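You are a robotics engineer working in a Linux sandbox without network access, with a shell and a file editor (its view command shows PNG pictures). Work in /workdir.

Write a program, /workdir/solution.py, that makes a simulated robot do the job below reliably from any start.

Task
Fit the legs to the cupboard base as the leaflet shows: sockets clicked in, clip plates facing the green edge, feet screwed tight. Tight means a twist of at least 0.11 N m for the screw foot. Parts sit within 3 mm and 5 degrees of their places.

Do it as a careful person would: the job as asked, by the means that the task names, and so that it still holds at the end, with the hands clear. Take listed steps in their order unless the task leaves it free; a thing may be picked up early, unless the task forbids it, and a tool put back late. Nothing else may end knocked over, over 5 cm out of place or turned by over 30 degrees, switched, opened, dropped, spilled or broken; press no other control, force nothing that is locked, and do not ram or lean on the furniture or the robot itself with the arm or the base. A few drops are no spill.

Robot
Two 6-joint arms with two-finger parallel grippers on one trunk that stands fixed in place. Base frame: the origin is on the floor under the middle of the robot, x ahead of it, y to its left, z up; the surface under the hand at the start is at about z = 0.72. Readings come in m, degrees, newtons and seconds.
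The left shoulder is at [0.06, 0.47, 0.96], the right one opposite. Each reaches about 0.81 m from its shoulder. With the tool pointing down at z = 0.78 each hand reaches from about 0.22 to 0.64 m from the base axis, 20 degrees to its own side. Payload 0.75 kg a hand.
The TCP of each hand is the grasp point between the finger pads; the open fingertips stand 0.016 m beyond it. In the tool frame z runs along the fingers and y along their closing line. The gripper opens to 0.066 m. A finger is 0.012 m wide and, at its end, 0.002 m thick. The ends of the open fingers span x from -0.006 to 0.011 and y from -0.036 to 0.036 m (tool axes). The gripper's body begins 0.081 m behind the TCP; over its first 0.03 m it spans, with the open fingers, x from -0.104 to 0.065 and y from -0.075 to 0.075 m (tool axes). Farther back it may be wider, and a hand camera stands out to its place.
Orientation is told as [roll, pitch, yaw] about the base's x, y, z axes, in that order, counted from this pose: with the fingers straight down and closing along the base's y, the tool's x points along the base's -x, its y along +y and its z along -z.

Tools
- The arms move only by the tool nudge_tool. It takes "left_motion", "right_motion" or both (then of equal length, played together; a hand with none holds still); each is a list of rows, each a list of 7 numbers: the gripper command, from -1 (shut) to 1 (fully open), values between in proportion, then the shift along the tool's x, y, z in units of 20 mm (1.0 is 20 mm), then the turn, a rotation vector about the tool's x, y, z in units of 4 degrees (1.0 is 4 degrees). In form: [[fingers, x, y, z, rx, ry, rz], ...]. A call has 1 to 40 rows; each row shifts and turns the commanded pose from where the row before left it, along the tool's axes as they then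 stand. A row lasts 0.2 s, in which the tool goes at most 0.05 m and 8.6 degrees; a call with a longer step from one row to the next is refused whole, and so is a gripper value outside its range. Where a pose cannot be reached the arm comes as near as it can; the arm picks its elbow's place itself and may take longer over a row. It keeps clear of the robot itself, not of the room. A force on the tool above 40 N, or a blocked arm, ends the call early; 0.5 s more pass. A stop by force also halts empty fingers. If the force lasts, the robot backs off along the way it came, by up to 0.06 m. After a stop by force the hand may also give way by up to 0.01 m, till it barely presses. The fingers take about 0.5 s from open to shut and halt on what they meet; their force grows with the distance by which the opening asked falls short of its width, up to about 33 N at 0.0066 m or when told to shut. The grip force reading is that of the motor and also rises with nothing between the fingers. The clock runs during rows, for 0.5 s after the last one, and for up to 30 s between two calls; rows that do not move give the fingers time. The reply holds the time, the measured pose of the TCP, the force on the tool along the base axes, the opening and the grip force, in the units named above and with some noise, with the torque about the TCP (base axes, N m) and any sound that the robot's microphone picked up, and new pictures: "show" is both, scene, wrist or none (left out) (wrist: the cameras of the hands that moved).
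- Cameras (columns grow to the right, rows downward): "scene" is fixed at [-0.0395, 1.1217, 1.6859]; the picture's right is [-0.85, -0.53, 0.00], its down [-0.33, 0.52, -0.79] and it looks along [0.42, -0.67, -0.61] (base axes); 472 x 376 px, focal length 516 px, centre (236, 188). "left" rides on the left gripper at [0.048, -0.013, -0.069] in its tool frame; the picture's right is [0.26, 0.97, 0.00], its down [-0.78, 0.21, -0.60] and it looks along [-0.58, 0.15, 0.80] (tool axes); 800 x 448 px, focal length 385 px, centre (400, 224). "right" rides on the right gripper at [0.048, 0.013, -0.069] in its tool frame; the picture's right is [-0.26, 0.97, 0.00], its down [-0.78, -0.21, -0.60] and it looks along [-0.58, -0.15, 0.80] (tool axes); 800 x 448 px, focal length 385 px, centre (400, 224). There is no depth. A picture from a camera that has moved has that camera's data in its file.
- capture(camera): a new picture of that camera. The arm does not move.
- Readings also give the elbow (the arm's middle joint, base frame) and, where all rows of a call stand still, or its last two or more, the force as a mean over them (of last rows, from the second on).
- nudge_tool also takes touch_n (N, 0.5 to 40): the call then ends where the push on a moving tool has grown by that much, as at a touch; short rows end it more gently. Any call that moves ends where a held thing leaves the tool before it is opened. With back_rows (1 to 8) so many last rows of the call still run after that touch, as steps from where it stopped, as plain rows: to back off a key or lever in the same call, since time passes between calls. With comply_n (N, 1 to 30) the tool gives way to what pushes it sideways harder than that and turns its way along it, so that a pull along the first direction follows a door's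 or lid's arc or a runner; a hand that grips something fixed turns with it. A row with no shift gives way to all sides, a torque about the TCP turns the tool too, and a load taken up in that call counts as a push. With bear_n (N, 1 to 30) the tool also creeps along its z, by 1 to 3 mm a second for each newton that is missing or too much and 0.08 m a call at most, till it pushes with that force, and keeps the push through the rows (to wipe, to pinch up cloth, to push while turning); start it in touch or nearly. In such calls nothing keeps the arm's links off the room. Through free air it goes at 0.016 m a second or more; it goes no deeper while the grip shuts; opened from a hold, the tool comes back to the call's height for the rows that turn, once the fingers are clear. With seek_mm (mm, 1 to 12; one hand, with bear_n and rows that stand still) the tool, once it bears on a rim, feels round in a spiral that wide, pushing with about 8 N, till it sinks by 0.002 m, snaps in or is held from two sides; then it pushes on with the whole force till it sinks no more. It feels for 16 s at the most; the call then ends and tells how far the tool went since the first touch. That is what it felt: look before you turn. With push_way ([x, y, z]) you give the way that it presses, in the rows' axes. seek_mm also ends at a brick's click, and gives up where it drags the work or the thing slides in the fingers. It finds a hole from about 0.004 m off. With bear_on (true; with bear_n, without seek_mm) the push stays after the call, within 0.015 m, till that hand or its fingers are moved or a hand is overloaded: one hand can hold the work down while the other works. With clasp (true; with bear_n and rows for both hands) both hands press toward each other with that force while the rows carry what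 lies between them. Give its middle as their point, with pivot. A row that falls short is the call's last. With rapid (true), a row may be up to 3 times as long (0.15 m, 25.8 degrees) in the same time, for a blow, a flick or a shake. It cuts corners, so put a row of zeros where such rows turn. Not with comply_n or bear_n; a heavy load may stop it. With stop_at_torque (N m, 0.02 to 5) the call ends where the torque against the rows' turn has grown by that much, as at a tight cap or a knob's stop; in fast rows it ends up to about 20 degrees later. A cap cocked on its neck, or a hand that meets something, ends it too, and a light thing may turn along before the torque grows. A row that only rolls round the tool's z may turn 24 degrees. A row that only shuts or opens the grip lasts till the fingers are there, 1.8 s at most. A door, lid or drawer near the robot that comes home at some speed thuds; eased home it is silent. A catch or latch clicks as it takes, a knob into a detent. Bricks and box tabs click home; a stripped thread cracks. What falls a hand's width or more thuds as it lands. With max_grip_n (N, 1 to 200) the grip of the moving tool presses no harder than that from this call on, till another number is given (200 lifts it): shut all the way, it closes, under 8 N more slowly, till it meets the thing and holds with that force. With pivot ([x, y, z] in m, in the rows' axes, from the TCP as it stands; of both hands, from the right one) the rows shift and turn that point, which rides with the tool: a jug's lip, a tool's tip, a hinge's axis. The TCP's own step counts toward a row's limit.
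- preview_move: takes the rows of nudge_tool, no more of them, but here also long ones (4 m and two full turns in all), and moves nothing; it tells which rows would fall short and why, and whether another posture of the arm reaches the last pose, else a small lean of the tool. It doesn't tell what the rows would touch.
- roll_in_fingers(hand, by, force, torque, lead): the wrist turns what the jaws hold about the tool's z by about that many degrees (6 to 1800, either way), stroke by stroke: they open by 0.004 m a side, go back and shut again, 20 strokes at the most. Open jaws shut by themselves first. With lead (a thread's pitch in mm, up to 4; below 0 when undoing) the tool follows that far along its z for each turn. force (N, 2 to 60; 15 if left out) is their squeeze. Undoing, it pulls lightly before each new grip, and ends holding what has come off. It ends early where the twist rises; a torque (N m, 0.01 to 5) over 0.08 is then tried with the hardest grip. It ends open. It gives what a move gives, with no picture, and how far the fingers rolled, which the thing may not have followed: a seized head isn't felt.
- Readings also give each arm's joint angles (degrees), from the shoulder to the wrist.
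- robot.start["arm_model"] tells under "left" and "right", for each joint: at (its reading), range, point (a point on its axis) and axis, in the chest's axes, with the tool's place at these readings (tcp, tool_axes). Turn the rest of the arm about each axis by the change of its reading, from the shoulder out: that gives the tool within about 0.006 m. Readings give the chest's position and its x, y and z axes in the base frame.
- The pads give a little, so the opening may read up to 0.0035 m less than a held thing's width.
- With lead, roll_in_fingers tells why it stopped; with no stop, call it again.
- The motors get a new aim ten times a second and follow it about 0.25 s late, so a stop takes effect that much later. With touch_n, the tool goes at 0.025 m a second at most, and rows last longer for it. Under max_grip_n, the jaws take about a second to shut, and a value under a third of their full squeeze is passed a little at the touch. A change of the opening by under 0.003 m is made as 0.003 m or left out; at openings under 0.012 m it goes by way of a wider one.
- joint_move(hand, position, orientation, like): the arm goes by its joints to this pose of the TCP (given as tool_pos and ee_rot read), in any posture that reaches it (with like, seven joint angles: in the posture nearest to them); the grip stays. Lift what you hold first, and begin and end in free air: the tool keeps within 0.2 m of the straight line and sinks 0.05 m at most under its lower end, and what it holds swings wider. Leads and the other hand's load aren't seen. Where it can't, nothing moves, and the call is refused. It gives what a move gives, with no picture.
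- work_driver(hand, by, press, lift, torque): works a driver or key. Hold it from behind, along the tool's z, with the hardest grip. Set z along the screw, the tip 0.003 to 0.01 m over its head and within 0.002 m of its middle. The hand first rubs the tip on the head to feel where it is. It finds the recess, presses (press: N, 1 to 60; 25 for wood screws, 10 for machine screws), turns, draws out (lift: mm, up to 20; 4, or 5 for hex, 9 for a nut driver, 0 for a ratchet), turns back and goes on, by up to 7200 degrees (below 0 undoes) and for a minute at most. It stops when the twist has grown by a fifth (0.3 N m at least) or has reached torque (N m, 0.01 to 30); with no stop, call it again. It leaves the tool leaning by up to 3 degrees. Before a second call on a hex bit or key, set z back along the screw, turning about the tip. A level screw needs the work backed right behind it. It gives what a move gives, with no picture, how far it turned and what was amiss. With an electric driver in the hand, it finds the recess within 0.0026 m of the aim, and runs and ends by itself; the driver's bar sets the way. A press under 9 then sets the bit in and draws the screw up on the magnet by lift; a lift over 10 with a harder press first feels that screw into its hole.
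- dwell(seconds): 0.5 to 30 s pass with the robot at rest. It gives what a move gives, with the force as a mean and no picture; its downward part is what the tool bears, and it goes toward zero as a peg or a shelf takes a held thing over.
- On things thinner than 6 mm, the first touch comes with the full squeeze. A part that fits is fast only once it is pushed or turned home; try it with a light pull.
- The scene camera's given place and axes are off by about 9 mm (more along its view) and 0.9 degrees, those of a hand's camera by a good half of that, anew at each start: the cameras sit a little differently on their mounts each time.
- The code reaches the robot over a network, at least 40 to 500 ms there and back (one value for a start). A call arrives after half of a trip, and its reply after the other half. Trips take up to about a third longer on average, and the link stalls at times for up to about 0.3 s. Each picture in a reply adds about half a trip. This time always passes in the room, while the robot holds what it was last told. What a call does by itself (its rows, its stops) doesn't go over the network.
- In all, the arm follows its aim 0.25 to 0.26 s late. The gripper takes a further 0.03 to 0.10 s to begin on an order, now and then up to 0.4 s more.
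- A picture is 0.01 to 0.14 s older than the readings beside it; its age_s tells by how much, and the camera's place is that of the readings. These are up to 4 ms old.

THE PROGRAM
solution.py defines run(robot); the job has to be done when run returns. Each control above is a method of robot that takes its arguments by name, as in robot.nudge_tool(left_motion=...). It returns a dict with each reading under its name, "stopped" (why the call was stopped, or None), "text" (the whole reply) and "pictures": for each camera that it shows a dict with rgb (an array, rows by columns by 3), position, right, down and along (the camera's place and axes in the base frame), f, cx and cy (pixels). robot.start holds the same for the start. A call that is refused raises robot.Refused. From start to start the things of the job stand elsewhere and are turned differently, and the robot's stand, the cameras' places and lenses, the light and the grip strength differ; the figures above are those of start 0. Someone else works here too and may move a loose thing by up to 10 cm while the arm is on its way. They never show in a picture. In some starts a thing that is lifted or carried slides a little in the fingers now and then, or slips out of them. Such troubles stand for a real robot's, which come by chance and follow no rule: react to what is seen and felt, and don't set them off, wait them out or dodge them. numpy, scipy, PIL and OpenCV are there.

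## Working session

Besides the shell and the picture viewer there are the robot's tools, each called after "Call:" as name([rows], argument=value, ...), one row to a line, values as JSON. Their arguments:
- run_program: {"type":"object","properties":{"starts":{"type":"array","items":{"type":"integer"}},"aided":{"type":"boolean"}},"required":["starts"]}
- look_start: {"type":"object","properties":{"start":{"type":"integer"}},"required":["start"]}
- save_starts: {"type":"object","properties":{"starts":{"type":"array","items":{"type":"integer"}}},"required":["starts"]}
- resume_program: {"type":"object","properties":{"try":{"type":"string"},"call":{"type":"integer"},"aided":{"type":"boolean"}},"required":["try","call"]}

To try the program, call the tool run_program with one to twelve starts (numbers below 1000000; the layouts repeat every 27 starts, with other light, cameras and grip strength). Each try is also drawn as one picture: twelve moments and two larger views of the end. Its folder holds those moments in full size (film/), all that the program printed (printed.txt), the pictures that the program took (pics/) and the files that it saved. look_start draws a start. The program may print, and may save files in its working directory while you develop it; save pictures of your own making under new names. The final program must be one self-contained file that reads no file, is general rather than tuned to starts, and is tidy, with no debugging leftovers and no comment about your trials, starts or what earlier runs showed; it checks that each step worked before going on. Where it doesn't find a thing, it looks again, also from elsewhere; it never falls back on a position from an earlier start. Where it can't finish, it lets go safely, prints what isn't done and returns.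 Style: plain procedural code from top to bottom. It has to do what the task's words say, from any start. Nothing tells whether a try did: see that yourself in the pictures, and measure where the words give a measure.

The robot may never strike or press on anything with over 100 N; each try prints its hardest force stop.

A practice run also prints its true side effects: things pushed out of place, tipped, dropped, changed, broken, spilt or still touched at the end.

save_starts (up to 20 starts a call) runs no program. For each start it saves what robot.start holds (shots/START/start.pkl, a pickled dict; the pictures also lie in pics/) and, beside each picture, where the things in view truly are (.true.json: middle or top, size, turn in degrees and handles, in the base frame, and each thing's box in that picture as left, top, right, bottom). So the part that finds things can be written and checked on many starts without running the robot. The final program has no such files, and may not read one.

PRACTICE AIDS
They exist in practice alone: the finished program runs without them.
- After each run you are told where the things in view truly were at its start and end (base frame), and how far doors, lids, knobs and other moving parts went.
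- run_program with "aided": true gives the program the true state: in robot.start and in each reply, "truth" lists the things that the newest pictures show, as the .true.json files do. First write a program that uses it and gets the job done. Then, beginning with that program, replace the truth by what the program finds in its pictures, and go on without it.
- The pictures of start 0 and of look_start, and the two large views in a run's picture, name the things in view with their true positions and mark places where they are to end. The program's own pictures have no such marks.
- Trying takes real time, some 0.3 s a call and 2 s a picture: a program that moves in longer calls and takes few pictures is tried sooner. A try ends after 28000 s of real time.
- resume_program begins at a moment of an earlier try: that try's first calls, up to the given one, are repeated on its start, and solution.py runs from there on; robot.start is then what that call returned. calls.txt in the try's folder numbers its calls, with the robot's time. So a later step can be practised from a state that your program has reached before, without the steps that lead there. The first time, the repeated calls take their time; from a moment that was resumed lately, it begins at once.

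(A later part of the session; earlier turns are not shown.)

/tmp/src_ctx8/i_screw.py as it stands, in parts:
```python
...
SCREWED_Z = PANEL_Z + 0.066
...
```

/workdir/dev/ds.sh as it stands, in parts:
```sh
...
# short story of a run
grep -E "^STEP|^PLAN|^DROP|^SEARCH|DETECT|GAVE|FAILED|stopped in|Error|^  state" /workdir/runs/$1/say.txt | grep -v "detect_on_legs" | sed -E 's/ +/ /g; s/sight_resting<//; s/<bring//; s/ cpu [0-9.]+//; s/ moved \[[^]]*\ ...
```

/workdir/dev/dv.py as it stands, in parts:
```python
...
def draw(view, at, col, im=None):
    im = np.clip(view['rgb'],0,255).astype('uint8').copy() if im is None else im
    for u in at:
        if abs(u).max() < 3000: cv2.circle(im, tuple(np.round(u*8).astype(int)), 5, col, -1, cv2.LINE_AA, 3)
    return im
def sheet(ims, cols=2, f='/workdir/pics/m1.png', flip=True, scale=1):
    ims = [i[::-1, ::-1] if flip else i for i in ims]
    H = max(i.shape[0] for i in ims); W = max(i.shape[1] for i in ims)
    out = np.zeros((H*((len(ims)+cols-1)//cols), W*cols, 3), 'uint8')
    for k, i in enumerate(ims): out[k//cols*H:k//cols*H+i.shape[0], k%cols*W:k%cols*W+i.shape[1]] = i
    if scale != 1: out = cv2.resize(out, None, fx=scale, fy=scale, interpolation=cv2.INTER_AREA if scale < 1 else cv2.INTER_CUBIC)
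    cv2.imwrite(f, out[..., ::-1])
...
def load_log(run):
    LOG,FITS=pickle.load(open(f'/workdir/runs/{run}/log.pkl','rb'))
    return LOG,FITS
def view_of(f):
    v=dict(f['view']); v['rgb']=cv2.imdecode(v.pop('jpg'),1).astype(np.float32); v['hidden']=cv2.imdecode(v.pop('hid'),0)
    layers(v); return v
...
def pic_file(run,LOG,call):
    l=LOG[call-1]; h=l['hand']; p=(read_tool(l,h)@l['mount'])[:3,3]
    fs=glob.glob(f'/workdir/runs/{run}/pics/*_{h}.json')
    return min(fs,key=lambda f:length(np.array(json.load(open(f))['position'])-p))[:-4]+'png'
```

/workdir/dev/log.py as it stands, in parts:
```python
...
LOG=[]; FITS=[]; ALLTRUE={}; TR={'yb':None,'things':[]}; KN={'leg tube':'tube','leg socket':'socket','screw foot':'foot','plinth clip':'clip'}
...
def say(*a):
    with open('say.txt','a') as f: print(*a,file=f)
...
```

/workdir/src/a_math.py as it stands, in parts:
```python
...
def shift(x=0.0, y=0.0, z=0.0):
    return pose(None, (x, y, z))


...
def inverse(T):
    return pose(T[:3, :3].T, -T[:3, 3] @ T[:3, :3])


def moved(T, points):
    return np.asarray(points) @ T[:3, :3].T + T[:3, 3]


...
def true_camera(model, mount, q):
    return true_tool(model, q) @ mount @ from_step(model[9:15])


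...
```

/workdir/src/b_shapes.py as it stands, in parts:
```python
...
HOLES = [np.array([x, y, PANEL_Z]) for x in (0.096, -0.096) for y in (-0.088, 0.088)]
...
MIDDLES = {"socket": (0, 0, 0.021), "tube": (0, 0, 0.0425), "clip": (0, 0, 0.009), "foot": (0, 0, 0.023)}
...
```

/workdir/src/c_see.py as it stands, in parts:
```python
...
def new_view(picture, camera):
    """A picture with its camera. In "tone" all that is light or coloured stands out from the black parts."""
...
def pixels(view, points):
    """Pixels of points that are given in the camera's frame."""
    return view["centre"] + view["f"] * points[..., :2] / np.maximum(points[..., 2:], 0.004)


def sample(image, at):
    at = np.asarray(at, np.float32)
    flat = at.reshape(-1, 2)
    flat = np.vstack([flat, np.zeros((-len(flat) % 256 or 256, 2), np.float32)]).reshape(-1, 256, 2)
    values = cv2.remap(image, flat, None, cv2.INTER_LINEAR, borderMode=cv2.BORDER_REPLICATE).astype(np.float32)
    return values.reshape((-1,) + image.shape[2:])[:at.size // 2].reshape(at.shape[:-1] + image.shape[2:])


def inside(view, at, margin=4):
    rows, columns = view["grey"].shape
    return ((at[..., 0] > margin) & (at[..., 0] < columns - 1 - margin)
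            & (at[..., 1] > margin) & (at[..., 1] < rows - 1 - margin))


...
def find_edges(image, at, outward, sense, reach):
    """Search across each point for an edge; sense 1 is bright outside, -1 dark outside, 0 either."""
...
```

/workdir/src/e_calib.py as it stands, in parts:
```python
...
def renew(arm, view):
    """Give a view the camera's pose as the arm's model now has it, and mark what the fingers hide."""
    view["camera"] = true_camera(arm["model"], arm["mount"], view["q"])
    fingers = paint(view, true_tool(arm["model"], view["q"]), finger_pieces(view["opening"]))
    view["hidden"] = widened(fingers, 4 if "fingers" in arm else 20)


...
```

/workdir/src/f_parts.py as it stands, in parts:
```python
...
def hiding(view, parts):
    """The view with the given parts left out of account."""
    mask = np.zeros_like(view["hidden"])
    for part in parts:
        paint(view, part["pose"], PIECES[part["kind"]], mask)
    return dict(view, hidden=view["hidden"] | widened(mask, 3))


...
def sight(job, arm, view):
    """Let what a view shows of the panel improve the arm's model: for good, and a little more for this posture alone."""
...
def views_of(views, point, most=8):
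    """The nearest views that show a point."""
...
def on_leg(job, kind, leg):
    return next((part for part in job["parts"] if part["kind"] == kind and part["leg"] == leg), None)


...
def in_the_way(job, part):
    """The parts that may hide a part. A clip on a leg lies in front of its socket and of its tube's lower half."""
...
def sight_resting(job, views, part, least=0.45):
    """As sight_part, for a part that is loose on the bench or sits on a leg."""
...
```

```bash
cd /workdir; for r in 33 36 38 44 47 52; do echo == $r; grep "  see .* clip " runs/022_start$r/say.txt | grep -v detect_on_legs | sed -E 's/sight_resting<//; s/ +/ /g; s/moved \[[^]]*\] //' | cut -c1-150; done; cat dev/dv.py; cat dev/ov2.py
```

```text
== 33
 see take_hold<bring clip leg None ok worth 0.94 255/271 lean 1.0 TRUE [-197 -228 733] tilt 0 yaw -64.0 err [-0.2 -0.3 0.6] dyaw 0
 see sight_held<hover_over<put_on_leg clip leg None ok worth 0.70 155/222 lean 6.7 TRUE [-104 -89 885] tilt 9 yaw -91.0 err [-0.3 0.2 0.7] dyaw 1
 see let_go<put_on_leg clip leg 2 ok worth 0.73 80/110 lean 0.7 TRUE [-103 -89 801] tilt 0 yaw -90.0 err [ 0.3 0.5 -0.9] dyaw 1
 see take_hold<bring clip leg None ok worth 0.85 205/241 lean 0.3 TRUE [-188 -133 733] tilt 0 yaw -154.0 err [0.2 0.3 0.2] dyaw -0
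 see sight_held<hover_over<set_down clip leg None ok worth 0.75 175/234 lean 19.2 TRUE [-94 10 801] tilt 20 yaw -138.0 err [ 1.1 -0.9 -0.1] dyaw -0
 see let_go<set_down clip leg None FAILED worth 0.38 90/240 lean 19.8 TRUE [-91 5 769] tilt 0 yaw -140.0 err [0.7 0.2 3.7] dyaw 0
 see look_again<find_again clip leg None FAILED worth 0.32 57/177 lean 14.3 TRUE [-91 5 769] tilt 0 yaw -140.0 err [-1.6 1.9 1. ] dyaw 6
 see take_hold<bring clip leg None ok worth 0.86 246/285 lean 0.6 TRUE [-91 5 769] tilt 0 yaw -140.0 err [0.2 0.5 0.4] dyaw 1
 see sight_held<hover_over<put_on_leg clip leg None ok worth 0.79 189/238 lean 2.1 TRUE [-104 92 881] tilt 1 yaw -89.0 err [ 0.1 0.3 -0.7] dyaw 0
 see let_go<put_on_leg clip leg 3 ok worth 0.80 137/172 lean 0.3 TRUE [-103 89 801] tilt 0 yaw -90.0 err [0.4 0.2 0.1] dyaw -0
 see look_again<find_again clip leg 2 FAILED worth 0.40 51/128 lean 1.1 TRUE [-102 -84 801] tilt 0 yaw -129.0 err [ 0.9 -0.1 -0.7] dyaw 2
 see look_again<find_again clip leg 3 ok worth 0.55 81/146 lean 2.1 TRUE [-103 88 801] tilt 0 yaw -80.0 err [ 0.2 2.2 -0.8] dyaw -1
 see take_hold<put_right clip leg 3 ok worth 0.71 46/65 lean 0.8 TRUE [-103 88 801] tilt 0 yaw -80.0 err [-0.3 0.3 -5.1] dyaw 0
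 see let_go<put_right clip leg 3 ok worth 0.53 32/52 lean 0.7 TRUE [-102 89 801] tilt 0 yaw -90.0 err [ 0.5 0.1 -0.1] dyaw 0
== 36
 see take_hold<bring clip leg None ok worth 0.99 236/238 lean 0.4 TRUE [-126 -195 751] tilt 0 yaw 82.0 err [ 1.1 -0.4 0.7] dyaw -0
 see sight_held<hover_over<put_on_leg clip leg None ok worth 0.83 217/263 lean 0.3 TRUE [-101 -89 887] tilt 0 yaw -90.0 err [ 0.1 -0.9 0.1] dyaw 0
 see let_go<put_on_leg clip leg 2 ok worth 0.78 93/120 lean 0.4 TRUE [-101 -88 802] tilt 0 yaw -90.0 err [-0.2 -0.8 0.3] dyaw 0
 see take_hold<bring clip leg None ok worth 0.98 267/272 lean 0.4 TRUE [-111 -264 751] tilt 0 yaw 94.0 err [0.5 0. 0.8] dyaw -0
 see sight_held<hover_over<put_on_leg clip leg None ok worth 0.69 205/295 lean 0.7 TRUE [-105 88 889] tilt 1 yaw -87.0 err [-0.3 0.1 -0.7] dyaw -0
 see sight_held<put_on_leg<bring clip leg None ok worth 0.82 226/276 lean 6.2 TRUE [-105 88 858] tilt 1 yaw -90.0 err [-0.9 -0. -0.5] dyaw -0
 see sight_held<put_on_leg<bring clip leg None ok worth 0.71 197/279 lean 0.4 TRUE [-111 74 870] tilt 7 yaw -90.0 err [-0.9 -0.3 -0.5] dyaw -0
 see sight_held<put_on_leg<bring clip leg None ok worth 0.73 212/289 lean 8.0 TRUE [-109 75 872] tilt 8 yaw -90.0 err [-1.2 -0.1 -1.1] dyaw 0
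 see sight_held<put_on_leg<bring clip leg None ok worth 0.78 226/291 lean 0.7 TRUE [-103 91 872] tilt 1 yaw -90.0 err [-1.2 0.1 -0.8] dyaw -0
 see let_go<put_on_leg clip leg 3 ok worth 0.96 119/124 lean 0.5 TRUE [-101 90 802] tilt 1 yaw -91.0 err [-0.7 -0.4 -0.4] dyaw -0
 see look_again<find_again clip leg 2 ok worth 0.70 97/138 lean 1.3 TRUE [-103 -87 801] tilt 0 yaw -95.0 err [ 1. -1.1 -0.6] dyaw 0
 see take_hold<put_right clip leg 2 FAILED worth 0.22 13/14 lean 2.3 TRUE [-103 -87 801] tilt 0 yaw -95.0 err [ 0. -1.4 -0.5] dyaw 2
 see look_again<find_again clip leg 2 ok worth 0.68 94/138 lean 1.3 TRUE [-103 -87 801] tilt 0 yaw -95.0 err [ 1. -1.1 -0.6] dyaw -0
 see take_hold<put_right clip leg 2 ok worth 0.88 166/189 lean 1.1 TRUE [-103 -87 801] tilt 0 yaw -95.0 err [ 0.6 -1.4 0.1] dyaw 0
 see let_go<put_right clip leg 2 ok worth 0.88 202/229 lean 1.0 TRUE [-103 -88 801] tilt 0 yaw -89.0 err [-0. -1.3 0.3] dyaw -1
 see look_again<find_again clip leg 3 ok worth 0.58 78/135 lean 1.2 TRUE [-103 89 801] tilt 0 yaw -95.0 err [ 0.7 0.6 -0.6] dyaw 0
 see take_hold<put_right clip leg 3 ok worth 0.87 186/213 lean 1.5 TRUE [-103 89 801] tilt 0 yaw -95.0 err [ 0.4 -0. -0.3] dyaw 1
 see let_go<put_right clip leg 3 ok worth 0.88 186/211 lean 1.2 TRUE [-103 90 801] tilt 0 yaw -91.0 err [ 0.1 -1.1 0.8] dyaw 0
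== 38
 see take_hold<bring clip leg None ok worth 0.96 287/298 lean 0.4 TRUE [ -66 -216 751] tilt 0 yaw -161.0 err [ 0.3 -0.2 1.1] dyaw -0
 see sight_held<hover_over<put_on_leg clip leg None ok worth 0.80 202/253 lean 0.3 TRUE [-102 -89 886] tilt 1 yaw -90.0 err [-0.3 -0.7 -0.5] dyaw -0
 see let_go<put_on_leg clip leg 2 ok worth 0.81 167/205 lean 1.2 TRUE [-102 -88 802] tilt 0 yaw -90.0 err [ 0. -0.7 -0.5] dyaw 1
 see take_hold<bring clip leg None ok worth 0.87 223/257 lean 0.9 TRUE [-170 -200 751] tilt 0 yaw 75.0 err [ 0.3 -1.2 0.6] dyaw -0
 see sight_held<hover_over<set_down clip leg None ok worth 0.87 252/289 lean 0.7 TRUE [-216 10 761] tilt 1 yaw -180.0 err [ 0.1 -1.8 -0.6] dyaw 1
 see let_go<set_down clip leg None ok worth 0.96 241/251 lean 0.1 TRUE [-214 10 733] tilt 0 yaw 179.0 err [-0.2 -0.4 0.2] dyaw 1
 see take_hold<bring clip leg None ok worth 0.99 278/282 lean 0.3 TRUE [-214 10 733] tilt 0 yaw 179.0 err [-0.6 0. 1.1] dyaw 1
 see sight_held<hover_over<put_on_leg clip leg None ok worth 0.82 221/270 lean 0.5 TRUE [-102 89 884] tilt 0 yaw -90.0 err [-0. -0.4 0.8] dyaw 0
 see let_go<put_on_leg clip leg 3 ok worth 0.87 170/195 lean 0.4 TRUE [-103 90 801] tilt 0 yaw -90.0 err [-0.1 -1. 0.3] dyaw -0
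 see look_again<find_again clip leg 2 ok worth 0.55 72/132 lean 0.2 TRUE [-103 -86 801] tilt 0 yaw -92.0 err [ 0.7 -1.3 -0.6] dyaw -1
 see look_again<find_again clip leg 3 ok worth 0.53 71/135 lean 0.5 TRUE [-102 90 801] tilt 0 yaw -93.0 err [-0.8 -0.6 -0.3] dyaw -1
 see take_hold<put_right clip leg 3 FAILED worth 0.41 51/124 lean 2.4 TRUE [-102 90 801] tilt 0 yaw -93.0 err [-2.7 -0.3 3.1] dyaw 4
 see look_again<find_again clip leg 3 ok worth 0.54 73/134 lean 0.4 TRUE [-102 90 801] tilt 0 yaw -93.0 err [-0.7 -0.5 -0.3] dyaw -0
 see take_hold<put_right clip leg 3 ok worth 0.92 192/209 lean 0.8 TRUE [-102 90 801] tilt 0 yaw -93.0 err [-0.6 -1.4 0.5] dyaw -0
 see let_go<put_right clip leg 3 ok worth 0.90 200/221 lean 0.7 TRUE [-103 90 801] tilt 0 yaw -90.0 err [-0.1 -1. 0.6] dyaw 0
== 44
 see take_hold<bring clip leg None ok worth 0.98 293/299 lean 0.3 TRUE [-206 -185 733] tilt 0 yaw -165.0 err [1.6 0.8 0.9] dyaw -0
 see sight_held<hover_over<put_on_leg clip leg None ok worth 0.85 213/250 lean 0.3 TRUE [-105 -90 884] tilt 1 yaw -89.0 err [ 0.5 -0.9 -0.5] dyaw 0
 see let_go<put_on_leg clip leg 2 ok worth 0.76 172/226 lean 0.3 TRUE [-104 -88 802] tilt 0 yaw -90.0 err [ 0.2 -0.3 -0.6] dyaw 0
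 see take_hold<bring clip leg None ok worth 0.88 232/265 lean 0.2 TRUE [-202 86 733] tilt 0 yaw -131.0 err [ 0.3 -0.2 0.3] dyaw 0
 see sight_held<hover_over<put_on_leg clip leg None ok worth 0.88 215/245 lean 1.9 TRUE [-101 92 884] tilt 1 yaw -90.0 err [ 0.3 -0.1 0.6] dyaw 1
 see let_go<put_on_leg clip leg 3 ok worth 0.76 55/72 lean 0.3 TRUE [-102 88 802] tilt 2 yaw -90.0 err [ 0.6 -0.5 0.3] dyaw 2
 see look_again<find_again clip leg 2 ok worth 0.47 66/140 lean 0.4 TRUE [-103 -87 801] tilt 0 yaw -93.0 err [-0.2 -1. -0.4] dyaw 0
 see take_hold<put_right clip leg 2 ok worth 0.72 136/190 lean 0.4 TRUE [-103 -87 801] tilt 0 yaw -93.0 err [ 0.2 -1.1 -0.9] dyaw -0
 see let_go<put_right clip leg 2 ok worth 0.71 125/177 lean 0.3 TRUE [-103 -87 801] tilt 0 yaw -92.0 err [ 0.1 -0.7 -0.8] dyaw 1
 see look_again<find_again clip leg 3 FAILED worth 0.37 52/142 lean 1.8 TRUE [-103 89 801] tilt 0 yaw -91.0 err [ 0.6 -0.2 -0.3] dyaw -1
 see search<bring clip leg None FAILED worth 0.41 139/340 lean 145.4 TRUE [-103 -87 801] tilt 0 yaw -92.0 err [105.6 77.8 -50.2] dyaw -151
== 47
 see take_hold<bring clip leg None ok worth 0.97 291/299 lean 0.4 TRUE [ -71 -218 751] tilt 0 yaw -123.0 err [-0.7 0.3 0.7] dyaw 0
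 see sight_held<hover_over<put_on_leg clip leg None ok worth 0.82 203/249 lean 0.0 TRUE [-103 -85 885] tilt 0 yaw -90.0 err [-0.2 -0.1 0.4] dyaw -0
 see let_go<put_on_leg clip leg 2 ok worth 0.89 170/191 lean 0.6 TRUE [-102 -89 802] tilt 0 yaw -90.0 err [-0.2 0.3 -0.3] dyaw 0
 see take_hold<bring clip leg None ok worth 0.99 164/165 lean 0.6 TRUE [-198 15 733] tilt 0 yaw -83.0 err [ 0.3 -0.1 0.1] dyaw 0
 see sight_held<hover_over<put_on_leg clip leg None ok worth 0.91 278/306 lean 0.2 TRUE [-103 87 888] tilt 0 yaw -91.0 err [-0.1 0.2 0.2] dyaw 0
 see let_go<put_on_leg clip leg 3 ok worth 0.55 33/52 lean 1.3 TRUE [-102 87 801] tilt 0 yaw -89.0 err [-0.4 0.4 -0.3] dyaw 1
 see look_again<find_again clip leg 2 ok worth 0.62 80/129 lean 0.6 TRUE [-103 -88 801] tilt 0 yaw -92.0 err [ 0.2 -0.4 -0. ] dyaw 0
 see look_again<find_again clip leg 3 ok worth 0.60 87/146 lean 1.4 TRUE [-103 89 801] tilt 0 yaw -91.0 err [ 0.7 -0.8 -0.5] dyaw -1
== 52
 see take_hold<bring clip leg None ok worth 0.97 246/254 lean 0.6 TRUE [ -74 -174 751] tilt 0 yaw 169.0 err [0.2 0.5 0.9] dyaw -0
 see sight_held<hover_over<put_on_leg clip leg None ok worth 0.84 222/264 lean 0.2 TRUE [-101 -88 887] tilt 1 yaw -90.0 err [ 0.4 -0.2 -0.4] dyaw -0
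 see let_go<put_on_leg clip leg 2 ok worth 0.77 95/124 lean 0.9 TRUE [-103 -88 801] tilt 0 yaw -90.0 err [ 0.2 -1.3 0.1] dyaw 1
 see take_hold<bring clip leg None ok worth 0.94 243/258 lean 0.3 TRUE [-193 -180 733] tilt 0 yaw -116.0 err [ 0.8 -1.1 0.8] dyaw -0
 see sight_held<hover_over<set_down clip leg None ok worth 0.89 368/413 lean 0.4 TRUE [-223 2 765] tilt 0 yaw -89.0 err [-0.3 -0.9 -0.3] dyaw 0
 see let_go<set_down clip leg None ok worth 0.98 192/195 lean 0.3 TRUE [-220 3 733] tilt 0 yaw -90.0 err [ 0.6 -0.5 0.2] dyaw 0
 see take_hold<bring clip leg None ok worth 0.94 289/307 lean 0.2 TRUE [-220 3 733] tilt 0 yaw -90.0 err [0.5 0.1 0.3] dyaw -0
 see sight_held<hover_over<put_on_leg clip leg None ok worth 0.86 233/272 lean 0.3 TRUE [-101 86 887] tilt 0 yaw -89.0 err [-0. -0.3 0.3] dyaw -0
 see let_go<put_on_leg clip leg 3 ok worth 0.87 201/232 lean 0.8 TRUE [-102 89 802] tilt 0 yaw -90.0 err [-0.1 -0.2 -0.2] dyaw -0
 see look_again<find_again clip leg 2 ok worth 0.56 75/133 lean 1.6 TRUE [-103 -87 801] tilt 0 yaw -92.0 err [ 0.4 -1.3 -1. ] dyaw -1
 see look_again<find_again clip leg 3 ok worth 0.53 75/141 lean 0.0 TRUE [-103 89 801] tilt 0 yaw -95.0 err [ 0.5 0.7 -0.3] dyaw -0
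 see take_hold<put_right clip leg 3 FAILED worth 0.00 0/0 lean 0.0 TRUE [-103 89 801] tilt 0 yaw -95.0 err [ 0.5 0.7 -0.3] dyaw -0
 see look_again<find_again clip leg 3 ok worth 0.54 75/139 lean 0.2 TRUE [-103 89 801] tilt 0 yaw -95.0 err [ 0.6 0.5 -0.4] dyaw -0
 see take_hold<put_right clip leg 3 ok worth 0.90 237/263 lean 0.9 TRUE [-103 89 801] tilt 0 yaw -95.0 err [ 0.3 -0.2 0.2] dyaw -0
 see let_go<put_right clip leg 3 ok worth 0.88 175/198 lean 0.4 TRUE [-103 88 801] tilt 0 yaw -91.0 err [ 1.3 -0.2 -0.5] dyaw 1
import sys, glob, pickle, json, time
_src = ''.join(open(f).read() for f in sorted(glob.glob('/workdir/src/[a-w]_*.py')))
exec(compile(_src, 'src', 'exec'))
from scipy.optimize import least_squares
np.set_printoptions(suppress=True, linewidth=220, precision=3)
def read_tool(l, h): return shift(*SHOULDERS[h]) @ forward(read_joints(l, h))
def draw(view, at, col, im=None):
    im = np.clip(view['rgb'],0,255).astype('uint8').copy() if im is None else im
    for u in at:
        if abs(u).max() < 3000: cv2.circle(im, tuple(np.round(u*8).astype(int)), 5, col, -1, cv2.LINE_AA, 3)
    return im
def sheet(ims, cols=2, f='/workdir/pics/m1.png', flip=True, scale=1):
    ims = [i[::-1, ::-1] if flip else i for i in ims]
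    H = max(i.shape[0] for i in ims); W = max(i.shape[1] for i in ims)
    out = np.zeros((H*((len(ims)+cols-1)//cols), W*cols, 3), 'uint8')
    for k, i in enumerate(ims): out[k//cols*H:k//cols*H+i.shape[0], k%cols*W:k%cols*W+i.shape[1]] = i
    if scale != 1: out = cv2.resize(out, None, fx=scale, fy=scale, interpolation=cv2.INTER_AREA if scale < 1 else cv2.INTER_CUBIC)
    cv2.imwrite(f, out[..., ::-1])
def offline_cal(L, h, yb, tags=('panel',)):
    """calibrate one arm from logged pictures, the panel's place being known"""
    mount = np.mean([to_step(inverse(read_tool(l, h)) @ picture_pose(l['pictures'][h])) for l in L if h in l['pictures'] and h+'_ee_rot' in l], axis=0); mount = from_step(mount)
    m0 = np.zeros(18); m0[6:9] = SHOULDERS[h] - [0.54, yb, 0]
    sig = np.r_[np.full(6, .06), .003, .003, .002, np.full(3, .005), np.full(3, .01), np.full(3, .001)]
    m = m0.copy(); obs = []
    for rep in range(2):
      obs = []
      for l in L:
        if l.get('tag') not in tags or h not in l['pictures'] or h+'_ee_rot' not in l: continue
        q = read_joints(l, h); best = None
        for a, b in ([(0, 0)] if (obs or rep) else [(a, b) for a in (-4, 0, 4) for b in (-4, 0, 4)]):
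            C = true_camera(m, mount, q) @ from_step([0, 0, 0, a*DEG, b*DEG, 0]); v = new_view(l['pictures'][h], C)
            v['hidden'] = cv2.dilate((v['rgb'].max(2) < 0).astype('uint8'), np.ones((5, 5)))
            f = fit([v], C, inverse(C), panel_outline, spread_of(.01, .05), (24, 16, 10, 6, 3, 2, 2) if not rep else (6, 3, 2, 2))
            if best is None or f['on_edge'] > best['on_edge']: best = f; best['C'] = inverse(f['pose']) @ C
        if best['on_edge'] < 120: continue
        W = np.linalg.cholesky(np.linalg.inv(np.linalg.inv(best['known']+np.eye(6)) + spread_of(.0003, .0007))).T
        obs.append((q, best['C'], W))
        def res(x): return np.concatenate([W @ to_step(inverse(C) @ true_camera(x, mount, q)) for q, C, W in obs] + [(x-m0)/sig])
        if not rep: m = least_squares(res, m, x_scale=sig).x
      s = least_squares(res, m, x_scale=sig, loss='soft_l1'); m = s.x
    print(h, len(obs), 'chi', np.sqrt(np.mean(s.fun[:-18]**2)).round(2), np.degrees(m[:6]).round(1), ((m[6:12]-m0[6:12])*1e3).round(1), np.degrees(m[12:]).round(2))
    return m, mount
def layers(v):
    rgb=v['rgb'].astype(np.float32)
    for n,l in {"rgb": rgb, "grey": rgb.mean(axis=2), "blue": rgb[..., 2], "tone": 2 * rgb.max(axis=2) - rgb.min(axis=2)}.items(): v[n]=np.minimum(l+.5,255).astype('uint8')
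def load_survey(s, run='012'):
    S=pickle.load(open(f'/workdir/runs/{run}_start{s}/survey.pkl','rb'))
    for v in S['views']:
        v['rgb']=v['raw']; layers(v)
    K={'leg tube':'tube','leg socket':'socket','screw foot':'foot','plinth clip':'clip'}
    S['things']=[(K[t['name']],np.array(t['centre'])-[.54,S['yb'],0],t['yaw'],t['tilt']) for t in S['truth'] if t['name'] in K]
    return S
def recal(s):
    import os
    f=f'/workdir/dev/cache/{s}.pkl'; S=load_survey(s)
    if os.path.exists(f): S.update(pickle.load(open(f,'rb')))
    else:
        for h in HANDS:
            arm=S[h]; views=[v for v in S['views'] if v['hand']==h]
            if len(views)<10: continue
            arm['model']=arm['guess'].copy(); arm['sightings']=[]; arm.pop('fingers'); calibrate(arm,views[:8])
            for v in views[8:]: sight({'parts':[]},arm,v)
            print(h[0],np.array([x['misfit'] for x in arm['sightings']]).round().astype(int),end=' ')
        os.makedirs('/workdir/dev/cache',exist_ok=True); pickle.dump({h:S[h] for h in HANDS},open(f,'wb'))
    for v in S['views']: renew(S[v['hand']],v)
    return S
HALF={'socket':.021,'tube':.0425,'foot':.023}
ALL=(0,1,3,4,5,8,12,18,22,23,24,26)
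def load_log(run):
    LOG,FITS=pickle.load(open(f'/workdir/runs/{run}/log.pkl','rb'))
    return LOG,FITS
def view_of(f):
    v=dict(f['view']); v['rgb']=cv2.imdecode(v.pop('jpg'),1).astype(np.float32); v['hidden']=cv2.imdecode(v.pop('hid'),0)
    layers(v); return v
def overlay(f,gamma=.7,T=None,panel=True):
    v=view_of(f); im=np.ascontiguousarray((255*(v['rgb']/255)**gamma).astype('uint8'))
    ol=clip_outline if f['kind']=='clip' else partial(round_outline,f['kind'])
    for P,col in ((f['before'],(0,120,255)),(f['after'] if T is None else T,(255,0,0))):
        draw(v,pixels(v,moved(inverse(v['camera'])@P,ol(v,P)[0])),col,im)
    if panel: draw(v,pixels(v,moved(inverse(v['camera']),panel_outline(v,np.eye(4))[0])),(0,200,0),im)
    im=np.ascontiguousarray(im[::-1,::-1]); cv2.putText(im,f"#{f['call']} {f['tag'][:30]} {f['worth']:.2f}",(5,15),0,.5,(255,0,255)); return im
def pic_file(run,LOG,call):
    l=LOG[call-1]; h=l['hand']; p=(read_tool(l,h)@l['mount'])[:3,3]
    fs=glob.glob(f'/workdir/runs/{run}/pics/*_{h}.json')
    return min(fs,key=lambda f:length(np.array(json.load(open(f))['position'])-p))[:-4]+'png'
import sys
from dv import *
ims=[]
for a in sys.argv[1:]:
    if not a.isdigit(): LOG,FITS=load_log(a); continue
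    f=[f for f in FITS if f['call']==int(a)][0]; v=hiding(view_of(f),f['parts']); k=f['kind']
    r=fit_part([v],k,f['before'],f['spread'],(16,10,5,3,2),f['frame']); T=r['pose']
    im=np.ascontiguousarray((255*(v['rgb']/255)**.6).astype('uint8'))
    p,o,s=(clip_outline if k=='clip' else partial(round_outline,k))(v,T); at=pixels(v,moved(inverse(v['camera'])@T,p)); keep=inside(v,at)&(sample(v['hidden'],at)==0)
    off,st=find_edges(v['blue' if k=='clip' else 'tone'],at[keep],o[keep],s[keep],2); good=(st>4)&(abs(off)<1)
    HW=int(__import__("os").environ.get("HW",130)); c=np.clip(pixels(v,moved(inverse(v['camera'])@T,MIDDLES[k])).astype(int),(HW,HW),(800-HW,448-HW))
    im=cv2.resize(im[c[1]-HW:c[1]+HW,c[0]-HW:c[0]+HW],None,fx=2,fy=2,interpolation=cv2.INTER_CUBIC); at=(at-(c-HW))*2+.5
    draw(v,at[keep][good],(0,255,0),im); draw(v,at[keep][~good],(255,0,0),im)
    im=np.ascontiguousarray(im[::-1,::-1]); cv2.putText(im,f"#{a} {r['worth']:.2f}",(5,15),0,.5,(255,0,255)); ims.append(im)
sheet(ims,3,flip=False)
```

```bash
cd /workdir; grep -n -B6 "look_again<find_again clip leg [23] FAILED" runs/022_start33/say.txt runs/022_start44/say.txt | cut -c1-220; ls runs/022_start33 | head -80; cat dev/t64.py; cat dev/t62.py
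```

```text
runs/022_start33/say.txt-966-#785 travel<look<look_again l t1739 n13 [-211.1   90.5  942.6] q [-57  17  89   7  67 -41] F [-3  5 -1] w66.0  ['stops so far: 1, the hardest at 40 N']
runs/022_start33/say.txt-967-  see sight_resting<look_again<find_again foot leg 3 ok worth 0.97 103/106 moved [-0.3 -0.8 -0.1  0.5 -0.1  0.4] lean 0.5 TRUE [-97  88 845] tilt 0 yaw -41.0 err [ 0.9 -0.2 -0.1]
runs/022_start33/say.txt-968-DONE foot 3
runs/022_start33/say.txt-969-#786 travel<park<travel l t1743 n17 [-284.4  459.6  981.6] q [  0 -29 131   0  78   0] F [ 5 -1  2] w66.0  ['stops so far: 1, the hardest at 40 N']
runs/022_start33/say.txt-970-#787 travel<look<look_again r t1747 n17 [-148.7 -188.3  905.8] q [ 38  16  98   9  58 -42] F [-4 -5  0] w66.0  ['stops so far: 1, the hardest at 40 N']
runs/022_start33/say.txt-971-#788 travel<look<look_again r t1750 n13 [-209.9  -93.7  909.4] q [57 21 90 -5 62 43] F [-3 -6 -2] w66.0  ['stops so far: 1, the hardest at 40 N']
runs/022_start33/say.txt:972:  see sight_resting<look_again<find_again clip leg 2 FAILED worth 0.40 51/128 moved [  1.6   4.4   0.2  -0.6   0.2 -38.6] lean 1.1 TRUE [-102  -84  801] tilt 0 yaw -129.0 err [ 0.9 -0.1 -0.7]
--
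runs/022_start44/say.txt-915-  see sight_resting<let_go<put_right clip leg 2 ok worth 0.71 125/177 moved [ 0.1  0.  -0.8  0.3  0.2 -1.2] lean 0.3 TRUE [-103  -87  801] tilt 0 yaw -92.0 err [ 0.1 -0.7 -0.8] dyaw 1
runs/022_start44/say.txt-916-#728 restate t1983 moved [ 0.  -0.1  0.  -0.  -0.1  0. ] 
runs/022_start44/say.txt-917-DONE clip 2
runs/022_start44/say.txt-918-#729 travel<park<travel r t1988 n21 [-280.8 -481.9  983.1] q [  0 -29 131   0  78   0] F [4 1 1] w63.8  
runs/022_start44/say.txt-919-#730 travel<look<look_again l t1992 n17 [-146.9  188.6  909.7] q [-37  13 101  -6  57  40] F [-5  4  0] w66.0  
runs/022_start44/say.txt-920-#731 travel<look<look_again l t1996 n14 [-209.    90.2  910.4] q [-57  19  93   9  60 -47] F [-3  6 -2] w66.0  
runs/022_start44/say.txt:921:  see sight_resting<look_again<find_again clip leg 3 FAILED worth 0.37 52/142 moved [-1.   1.3 -1.6 -1.  -1.2 -3.6] lean 1.8 TRUE [-103   89  801] tilt 0 yaw -91.0 err [ 0.6 -0.2 -0.3] dyaw -
calls.txt
detect260.pkl
detect268.pkl
detect796.pkl
detect804.pkl
detect807.pkl
detect823.pkl
detect831.pkl
detect849.pkl
detect865.pkl
detect873.pkl
detect881.pkl
detect889.pkl
detect893.pkl
detect910.pkl
detect926.pkl
detect934.pkl
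detect942.pkl
detect950.pkl
detect968.pkl
detect976.pkl
detect992.pkl
film
film.png
log.pkl
none849.pkl
none910.pkl
none976.pkl
pics
printed.txt
say.txt
solution.py
state125.pkl
state145.pkl
state163.pkl
state182.pkl
state199.pkl
state219.pkl
state235.pkl
state289.pkl
state33.pkl
state447.pkl
state619.pkl
state69.pkl
state702.pkl
state849.pkl
state94.pkl
state995.pkl
from dv import *
ims=[]
for run,n,kind,c in (('020_start3',239,'tube',(-.123,.277)),('020_start4',313,'tube',(-.133,.244)),('020_start1',387,'foot',(.036,-.338))):
    D=pickle.load(open(f'/workdir/runs/{run}/detect{n}.pkl','rb')); job=D['job']
    part=min([p for p in D['after'] if p['kind']==kind],key=lambda p:length(middle(p)[:2]-c)); T=part['pose']
    vs=[view_of({'view':v}) for v in D['views']]; [sight(job,job[v['hand']],v) for v in vs]
    vs=[hiding(v,[p for p in D['after'] if p is not part]) for v in views_of(vs,middle(part))]
    r=fit_part(vs,kind,T,spread_of(6*MM,8*DEG),(9,5,3,3)); T=r['pose']; print(r['worth'],r['share'],moved(T,MIDDLES[kind]))
    for v in vs[:5]:
        p,o,s=round_outline(kind,v,T); at=pixels(v,moved(inverse(v['camera'])@T,p)); keep=inside(v,at)&(sample(v['hidden'],at)==0)
        off,st=find_edges(v['tone'],at[keep],o[keep],s[keep],3); good=(st>4)&(abs(off)<2)
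        im=np.ascontiguousarray(v['rgb'].copy()); HW=80
        cc=np.clip(pixels(v,moved(inverse(v['camera'])@T,MIDDLES[kind])).astype(int),(HW,HW),(800-HW,448-HW))
        cut=lambda im:cv2.resize(im[cc[1]-HW:cc[1]+HW,cc[0]-HW:cc[0]+HW],None,fx=2,fy=2,interpolation=cv2.INTER_CUBIC)
        im=cut(im); at=(at-(cc-HW))*2+.5
        draw(v,at[keep][good],(0,255,0),im); draw(v,at[keep][~good],(255,0,0),im); ims.append(np.vstack([cv2.resize(np.repeat(cut((255*darkness(v)).astype('uint8'))[...,None],3,2),(320,160)),im]))
sheet(ims,5)
from dv import *
import dv,sys
# replay saved detections
import re
files=[f for a in sys.argv[1:] for f in sorted(glob.glob(f'/workdir/runs/{a}.pkl'))]
old=fit_part; FP=[]
def fp(views,kind,T,spread,reaches,frame=None):
    r=old(views,kind,T,spread,reaches,frame)
    if reaches[-2:]==(3,3): FP.append((kind,r))
    return r
dv.fit_part=fp
H3={'socket':(0,0,.021),'tube':(0,0,.0425),'foot':(0,0,.023),'clip':(.0065,0,.013)}
for f in files:
    D=pickle.load(open(f,'rb')); job=D['job']; job['parts']=list(D['before']); n=len(job['parts'])
    if not any(missing(job,k) for k in COUNTS): continue
    vs=[view_of({'view':v}) for v in D['views']]; [sight(job,job[v['hand']],v) for v in vs]; FP.clear(); t0=time.time(); miss=[k for k in COUNTS if missing(job,k)]; detect(job,vs,False,.72); hints=detect(job,vs,True,.58); print('hints',[(h*1e3).round().astype(int).tolist() for h in hints[:3]])
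    print(f[14:],len(vs),miss,'%.0fs'%(time.time()-t0))
    for p in job['parts'][n:]:
        c=moved(p['pose'],H3[p['kind']]); t=min([t for t in D['truth'] if t[0]==p['kind']],key=lambda t:length(t[1]-c))
        print('   NEW',p['kind'],(c*1e3).round(),'lean %.0f'%(lean(p['pose'])/DEG),'true',(t[1]*1e3).round(),t[3])
    print('     ',*[f"{k[0]}{(moved(r['pose'],H3[k])*1e3).round().astype(int)}l{lean(r['pose'])/DEG:.0f}w{r['worth']:.2f}" for k,r in sorted(FP,key=lambda a:-a[1]['worth'])[:3]])
```

```bash
cd /workdir; cat >> dev/dv.py <<'E'
def view_at(run,LOG,call,job):
    l=LOG[call-1]; h=l['hand']; f=pic_file(run,LOG,call); meta=json.load(open(f[:-3]+'json'))
    pic=dict(meta,rgb=cv2.imread(f)[...,::-1]); arm=job[h]
    arm['model']=arm['lasting']=l['model'].copy()
    v=new_view(pic,true_camera(arm['model'],arm['mount'],l['q'])); v.update(q=l['q'],opening=l[h+'_grip_width'],hand=h); renew(arm,v)
    return sight(job,arm,v)
def state_before(run,call):
    ns=[int(f.split('state')[-1][:-4]) for f in glob.glob(f'/workdir/runs/{run}/state*.pkl')]
    return pickle.load(open(f'/workdir/runs/{run}/state{max(n for n in ns if n<=call)}.pkl','rb'))
def crop_fit(v,kind,T,HW=70,z=3,reach=2,gamma=.7):
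    im=np.ascontiguousarray((255*(v['rgb']/255)**gamma).astype('uint8'))
    p,o,s=(clip_outline if kind=='clip' else partial(round_outline,kind))(v,T); at=pixels(v,moved(inverse(v['camera'])@T,p)); keep=inside(v,at)&(sample(v['hidden'],at)==0)
    off,st=find_edges(v['blue' if kind=='clip' else 'tone'],at[keep],o[keep],s[keep],reach); good=(st>4)&(abs(off)<1)
    c=np.clip(pixels(v,moved(inverse(v['camera'])@T,MIDDLES[kind])).astype(int),(HW,HW),(800-HW,448-HW))
    im=cv2.resize(im[c[1]-HW:c[1]+HW,c[0]-HW:c[0]+HW],None,fx=z,fy=z,interpolation=cv2.INTER_CUBIC); at=(at-(c-HW))*z+(z-1)/2
    raw=im.copy(); draw(v,at[keep][good],(0,255,0),im); draw(v,at[keep][~good],(255,0,0),im)
    return raw,im
E
cat runs/022_start33/pics/$(ls runs/022_start33/pics | grep json | tail -1)
cat > dev/t65.py <<'E'
from dv import *
import re
# the last look at the clips
def cases(run):
    txt=open(f'/workdir/runs/{run}/say.txt').read().split('\n'); LOG,FITS=load_log(run); out=[]
    for i,l in enumerate(txt):
        m=re.match(r'  see sight_resting<look_again<find_again clip leg (\d) (\w+) worth ([\d.]+).*TRUE \[ *(-?\d+) +(-?\d+) +(\d+)\] tilt \d+ yaw (-?\d+)',l)
        if m and txt[i-2].startswith('#') and 'look_again' in txt[i-2]:
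            calls=[int(txt[i-k].split()[0][1:]) for k in (2,1)]
            job=state_before(run,calls[0])
            for leg in range(4):
                if not on_leg(job,'foot',leg) and calls[0]>600:
                    p=next(p for p in job['parts'] if p['kind']=='foot' and p['leg'] is None); p.update(leg=leg,pose=shift(*HOLES[leg][:2],SCREWED_Z))
            if not on_leg(job,'clip',int(m[1])): continue
            vs=[view_at(run,LOG,c,job) for c in calls]
            out.append(dict(run=run,call=calls[1],job=job,views=vs,leg=int(m[1]),worth=float(m[3]),yaw=float(m[7])))
    return out
if __name__=='__main__':
    C=[c for r in sorted(glob.glob('/workdir/runs/022*')+glob.glob('/workdir/runs/019*')) for c in cases(r.split('/')[-1])]
    for c in C: c['views']=[dict({k:v[k] for k in('camera','f','centre','q','opening','hand')},jpg=cv2.imencode('.png',v['rgb'])[1],hid=cv2.imencode('.png',v['hidden'])[1]) for v in c['views']]
    pickle.dump(C,open('/workdir/dev/cache/lastlooks.pkl','wb')); print([(c['run'][4:],c['call'],c['worth']) for c in C])
E
cd dev; time python t65.py
```

```text
{"position": [0.2574, -0.1, 0.9753], "right": [-0.8364, 0.5356, 0.1158], "down": [0.3844, 0.4229, 0.8206], "along": [0.3906, 0.7309, -0.5596], "f": 384.7, "cx": 400.0, "cy": 224.0, "age_s": 0.035}[('start0', 749, 0.57), ('start0', 752, 0.6), ('start18', 765, 0.66), ('start18', 778, 0.56), ('start2', 750, 0.58), ('start2', 762, 0.57), ('start2', 779, 0.51), ('start3', 910, 0.54), ('start3', 924, 0.54), ('start4', 1009, 0.58), ('start4', 1022, 0.55), ('start33', 788, 0.4), ('start33', 995, 0.55), ('start36', 729, 0.7), ('start36', 733, 0.68), ('start36', 747, 0.58), ('start38', 739, 0.55), ('start38', 742, 0.53), ('start38', 746, 0.54), ('start44', 718, 0.47), ('start44', 731, 0.37), ('start47',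 700, 0.62), ('start47', 703, 0.6), ('start52', 766, 0.56), ('start52', 769, 0.53), ('start52', 773, 0.54)]
real	0m5.779s
user	0m4.915s
sys	0m0.422s
```

```bash
cd /workdir/dev; cat > t66.py <<'E'
from dv import *
C=pickle.load(open('/workdir/dev/cache/lastlooks.pkl','rb')); ims=[]
for c in C:
    job=c['job']; part=on_leg(job,'clip',c['leg']); vs=[view_of({'view':v}) for v in c['views']]
    ok=sight_resting(job,vs,part,least=.1)
    if str(c['call']) in sys.argv[1:]:
        for v in vs: ims+=crop_fit(hiding(v,in_the_way(job,part)),'clip',part['pose'],HW=60,z=3)
sheet(ims,4)
E
python t66.py 788 731 729
```

```text
(no output)
```

View /workdir/pics/m1.png

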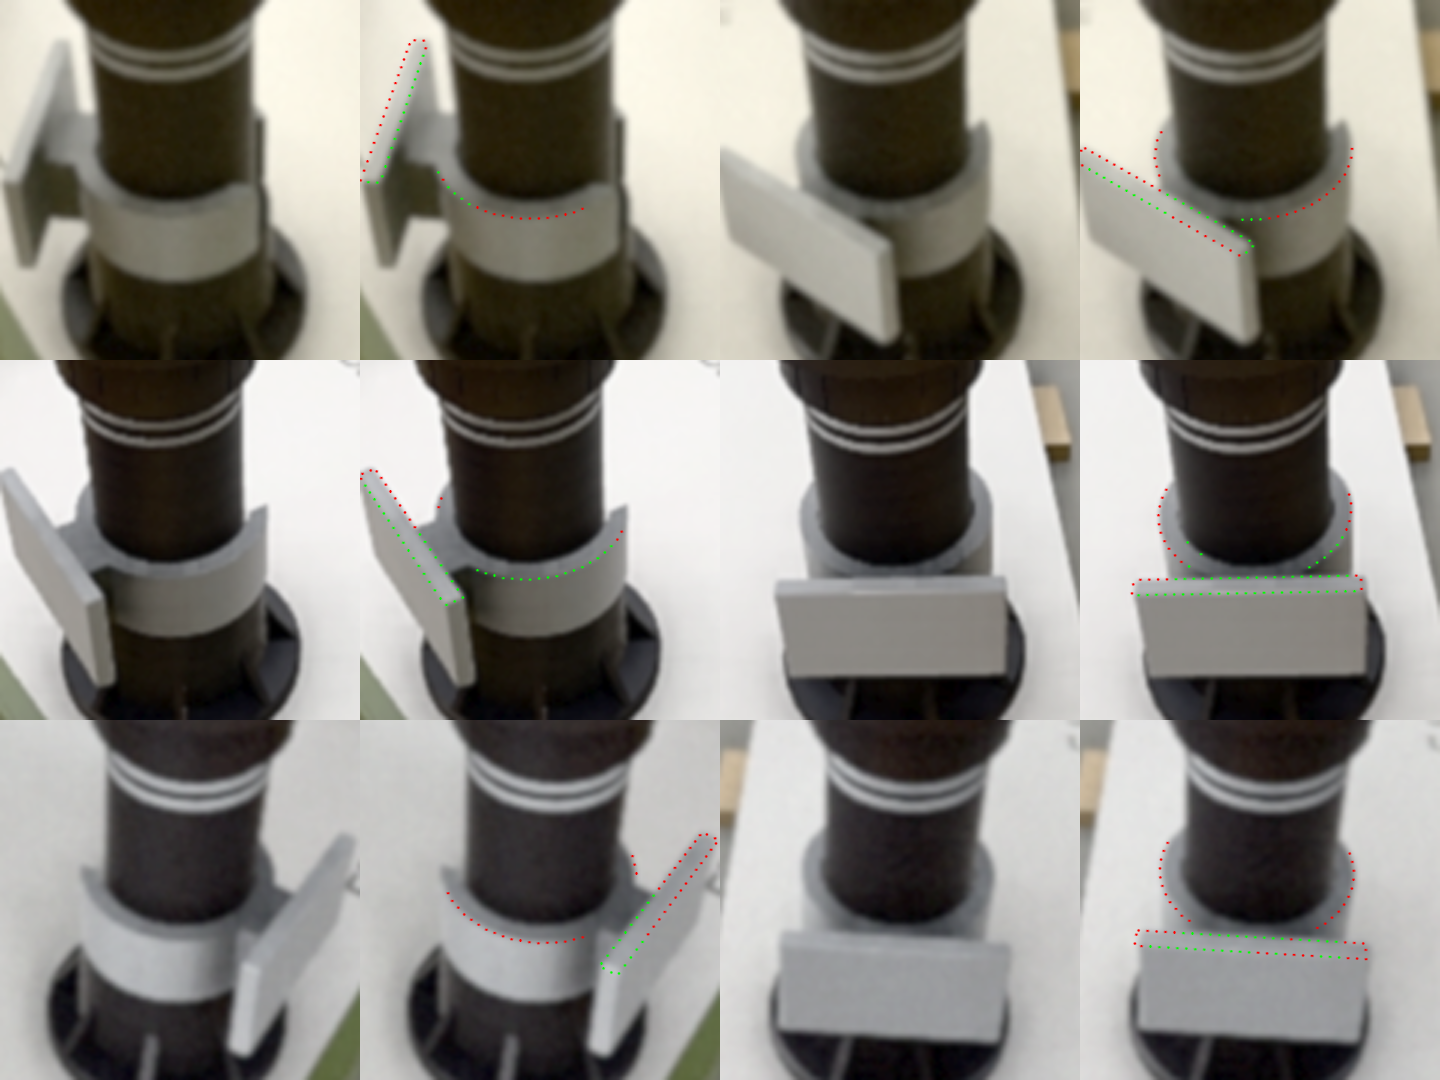

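```bash
cd /workdir/dev; cat > t67.py <<'E'
from dv import *
ims=[]
for f in sys.argv[1:]:
    D=pickle.load(open(f'/workdir/runs/{f}.pkl','rb')); job=D['job']
    ts=sorted([t for t in D['truth'] if t[0]=='clip' and t[3]>60],key=lambda t:-t[4]); t=ts[0]; print(f,t)
    vs=[view_of({'view':v}) for v in D['views']]
    for v in views_of(vs,t[1],6):
        HW=60; c=np.clip(pixels(v,moved(inverse(v['camera']),t[1])).astype(int),(HW,HW),(800-HW,448-HW))
        ims.append(cv2.resize(v['rgb'][c[1]-HW:c[1]+HW,c[0]-HW:c[0]+HW],None,fx=2,fy=2,interpolation=cv2.INTER_CUBIC))
    while len(ims)%6: ims.append(ims[-1]*0)
sheet(ims,6)
E
ls ../runs/021_start13/detect* ../runs/021_start7/detect* | sed 's/.*runs.//' | tr '\n' ' '; python t67.py 021_start13/detect179 021_start13/detect274 021_start13/detect738
```

```text
021_start13/detect1008.pkl 021_start13/detect113.pkl 021_start13/detect130.pkl 021_start13/detect154.pkl 021_start13/detect166.pkl 021_start13/detect179.pkl 021_start13/detect187.pkl 021_start13/detect203.pkl 021_start13/detect211.pkl 021_start13/detect229.pkl 021_start13/detect241.pkl 021_start13/detect249.pkl 021_start13/detect257.pkl 021_start13/detect274.pkl 021_start13/detect282.pkl 021_start13/detect286.pkl 021_start13/detect293.pkl 021_start13/detect309.pkl 021_start13/detect327.pkl 021_start13/detect347.pkl 021_start13/detect355.pkl 021_start13/detect359.pkl 021_start13/detect366.pkl 021_start13/detect382.pkl 021_start13/detect400.pkl 021_start13/detect417.pkl 021_start13/detect425.pkl 021_start13/detect429.pkl 021_start13/detect436.pkl 021_start13/detect452.pkl 021_start13/detect470.pkl 021_start13/detect485.pkl 021_start13/detect488.pkl 021_start13/detect491.pkl 021_start13/detect499.pkl 021_start13/detect515.pkl 021_start13/detect533.pkl 021_start13/detect558.pkl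 021_start13/detect561.pkl 021_start13/detect577.pkl 021_start13/detect585.pkl 021_start13/detect593.pkl 021_start13/detect611.pkl 021_start13/detect625.pkl 021_start13/detect643.pkl 021_start13/detect649.pkl 021_start13/detect657.pkl 021_start13/detect660.pkl 021_start13/detect676.pkl 021_start13/detect694.pkl 021_start13/detect726.pkl 021_start13/detect734.pkl 021_start13/detect738.pkl 021_start13/detect745.pkl 021_start13/detect761.pkl 021_start13/detect779.pkl 021_start13/detect807.pkl 021_start13/detect834.pkl 021_start13/detect847.pkl 021_start13/detect865.pkl 021_start13/detect873.pkl 021_start13/detect881.pkl 021_start13/detect887.pkl 021_start13/detect903.pkl 021_start13/detect921.pkl 021_start13/detect938.pkl 021_start13/detect946.pkl 021_start13/detect949.pkl 021_start13/detect957.pkl 021_start13/detect973.pkl 021_start13/detect991.pkl 021_start7/detect105.pkl 021_start7/detect126.pkl 021_start7/detect130.pkl 021_start7/detect137.pkl 021_start7/detect250.pkl 021_start7/detect277.pkl 021_start7/detect294.pkl 021_start7/detect320.pkl 021_start7/detect333.pkl 021_start7/detect364.pkl 021_start7/detect381.pkl 021_start7/detect409.pkl 021_start7/detect435.pkl 021_start7/detect455.pkl 021_start7/detect468.pkl 021_start7/detect480.pkl 021_start7/detect492.pkl 021_start13/detect179 ('clip', array([-0.286, -0.236,  0.744]), -55.0, 90, 178)
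021_start13/detect274 ('clip', array([-0.286, -0.236,  0.744]), -55.0, 90, 273)
021_start13/detect738 ('clip', array([-0.286, -0.236,  0.744]), -55.0, 90, 737)
```

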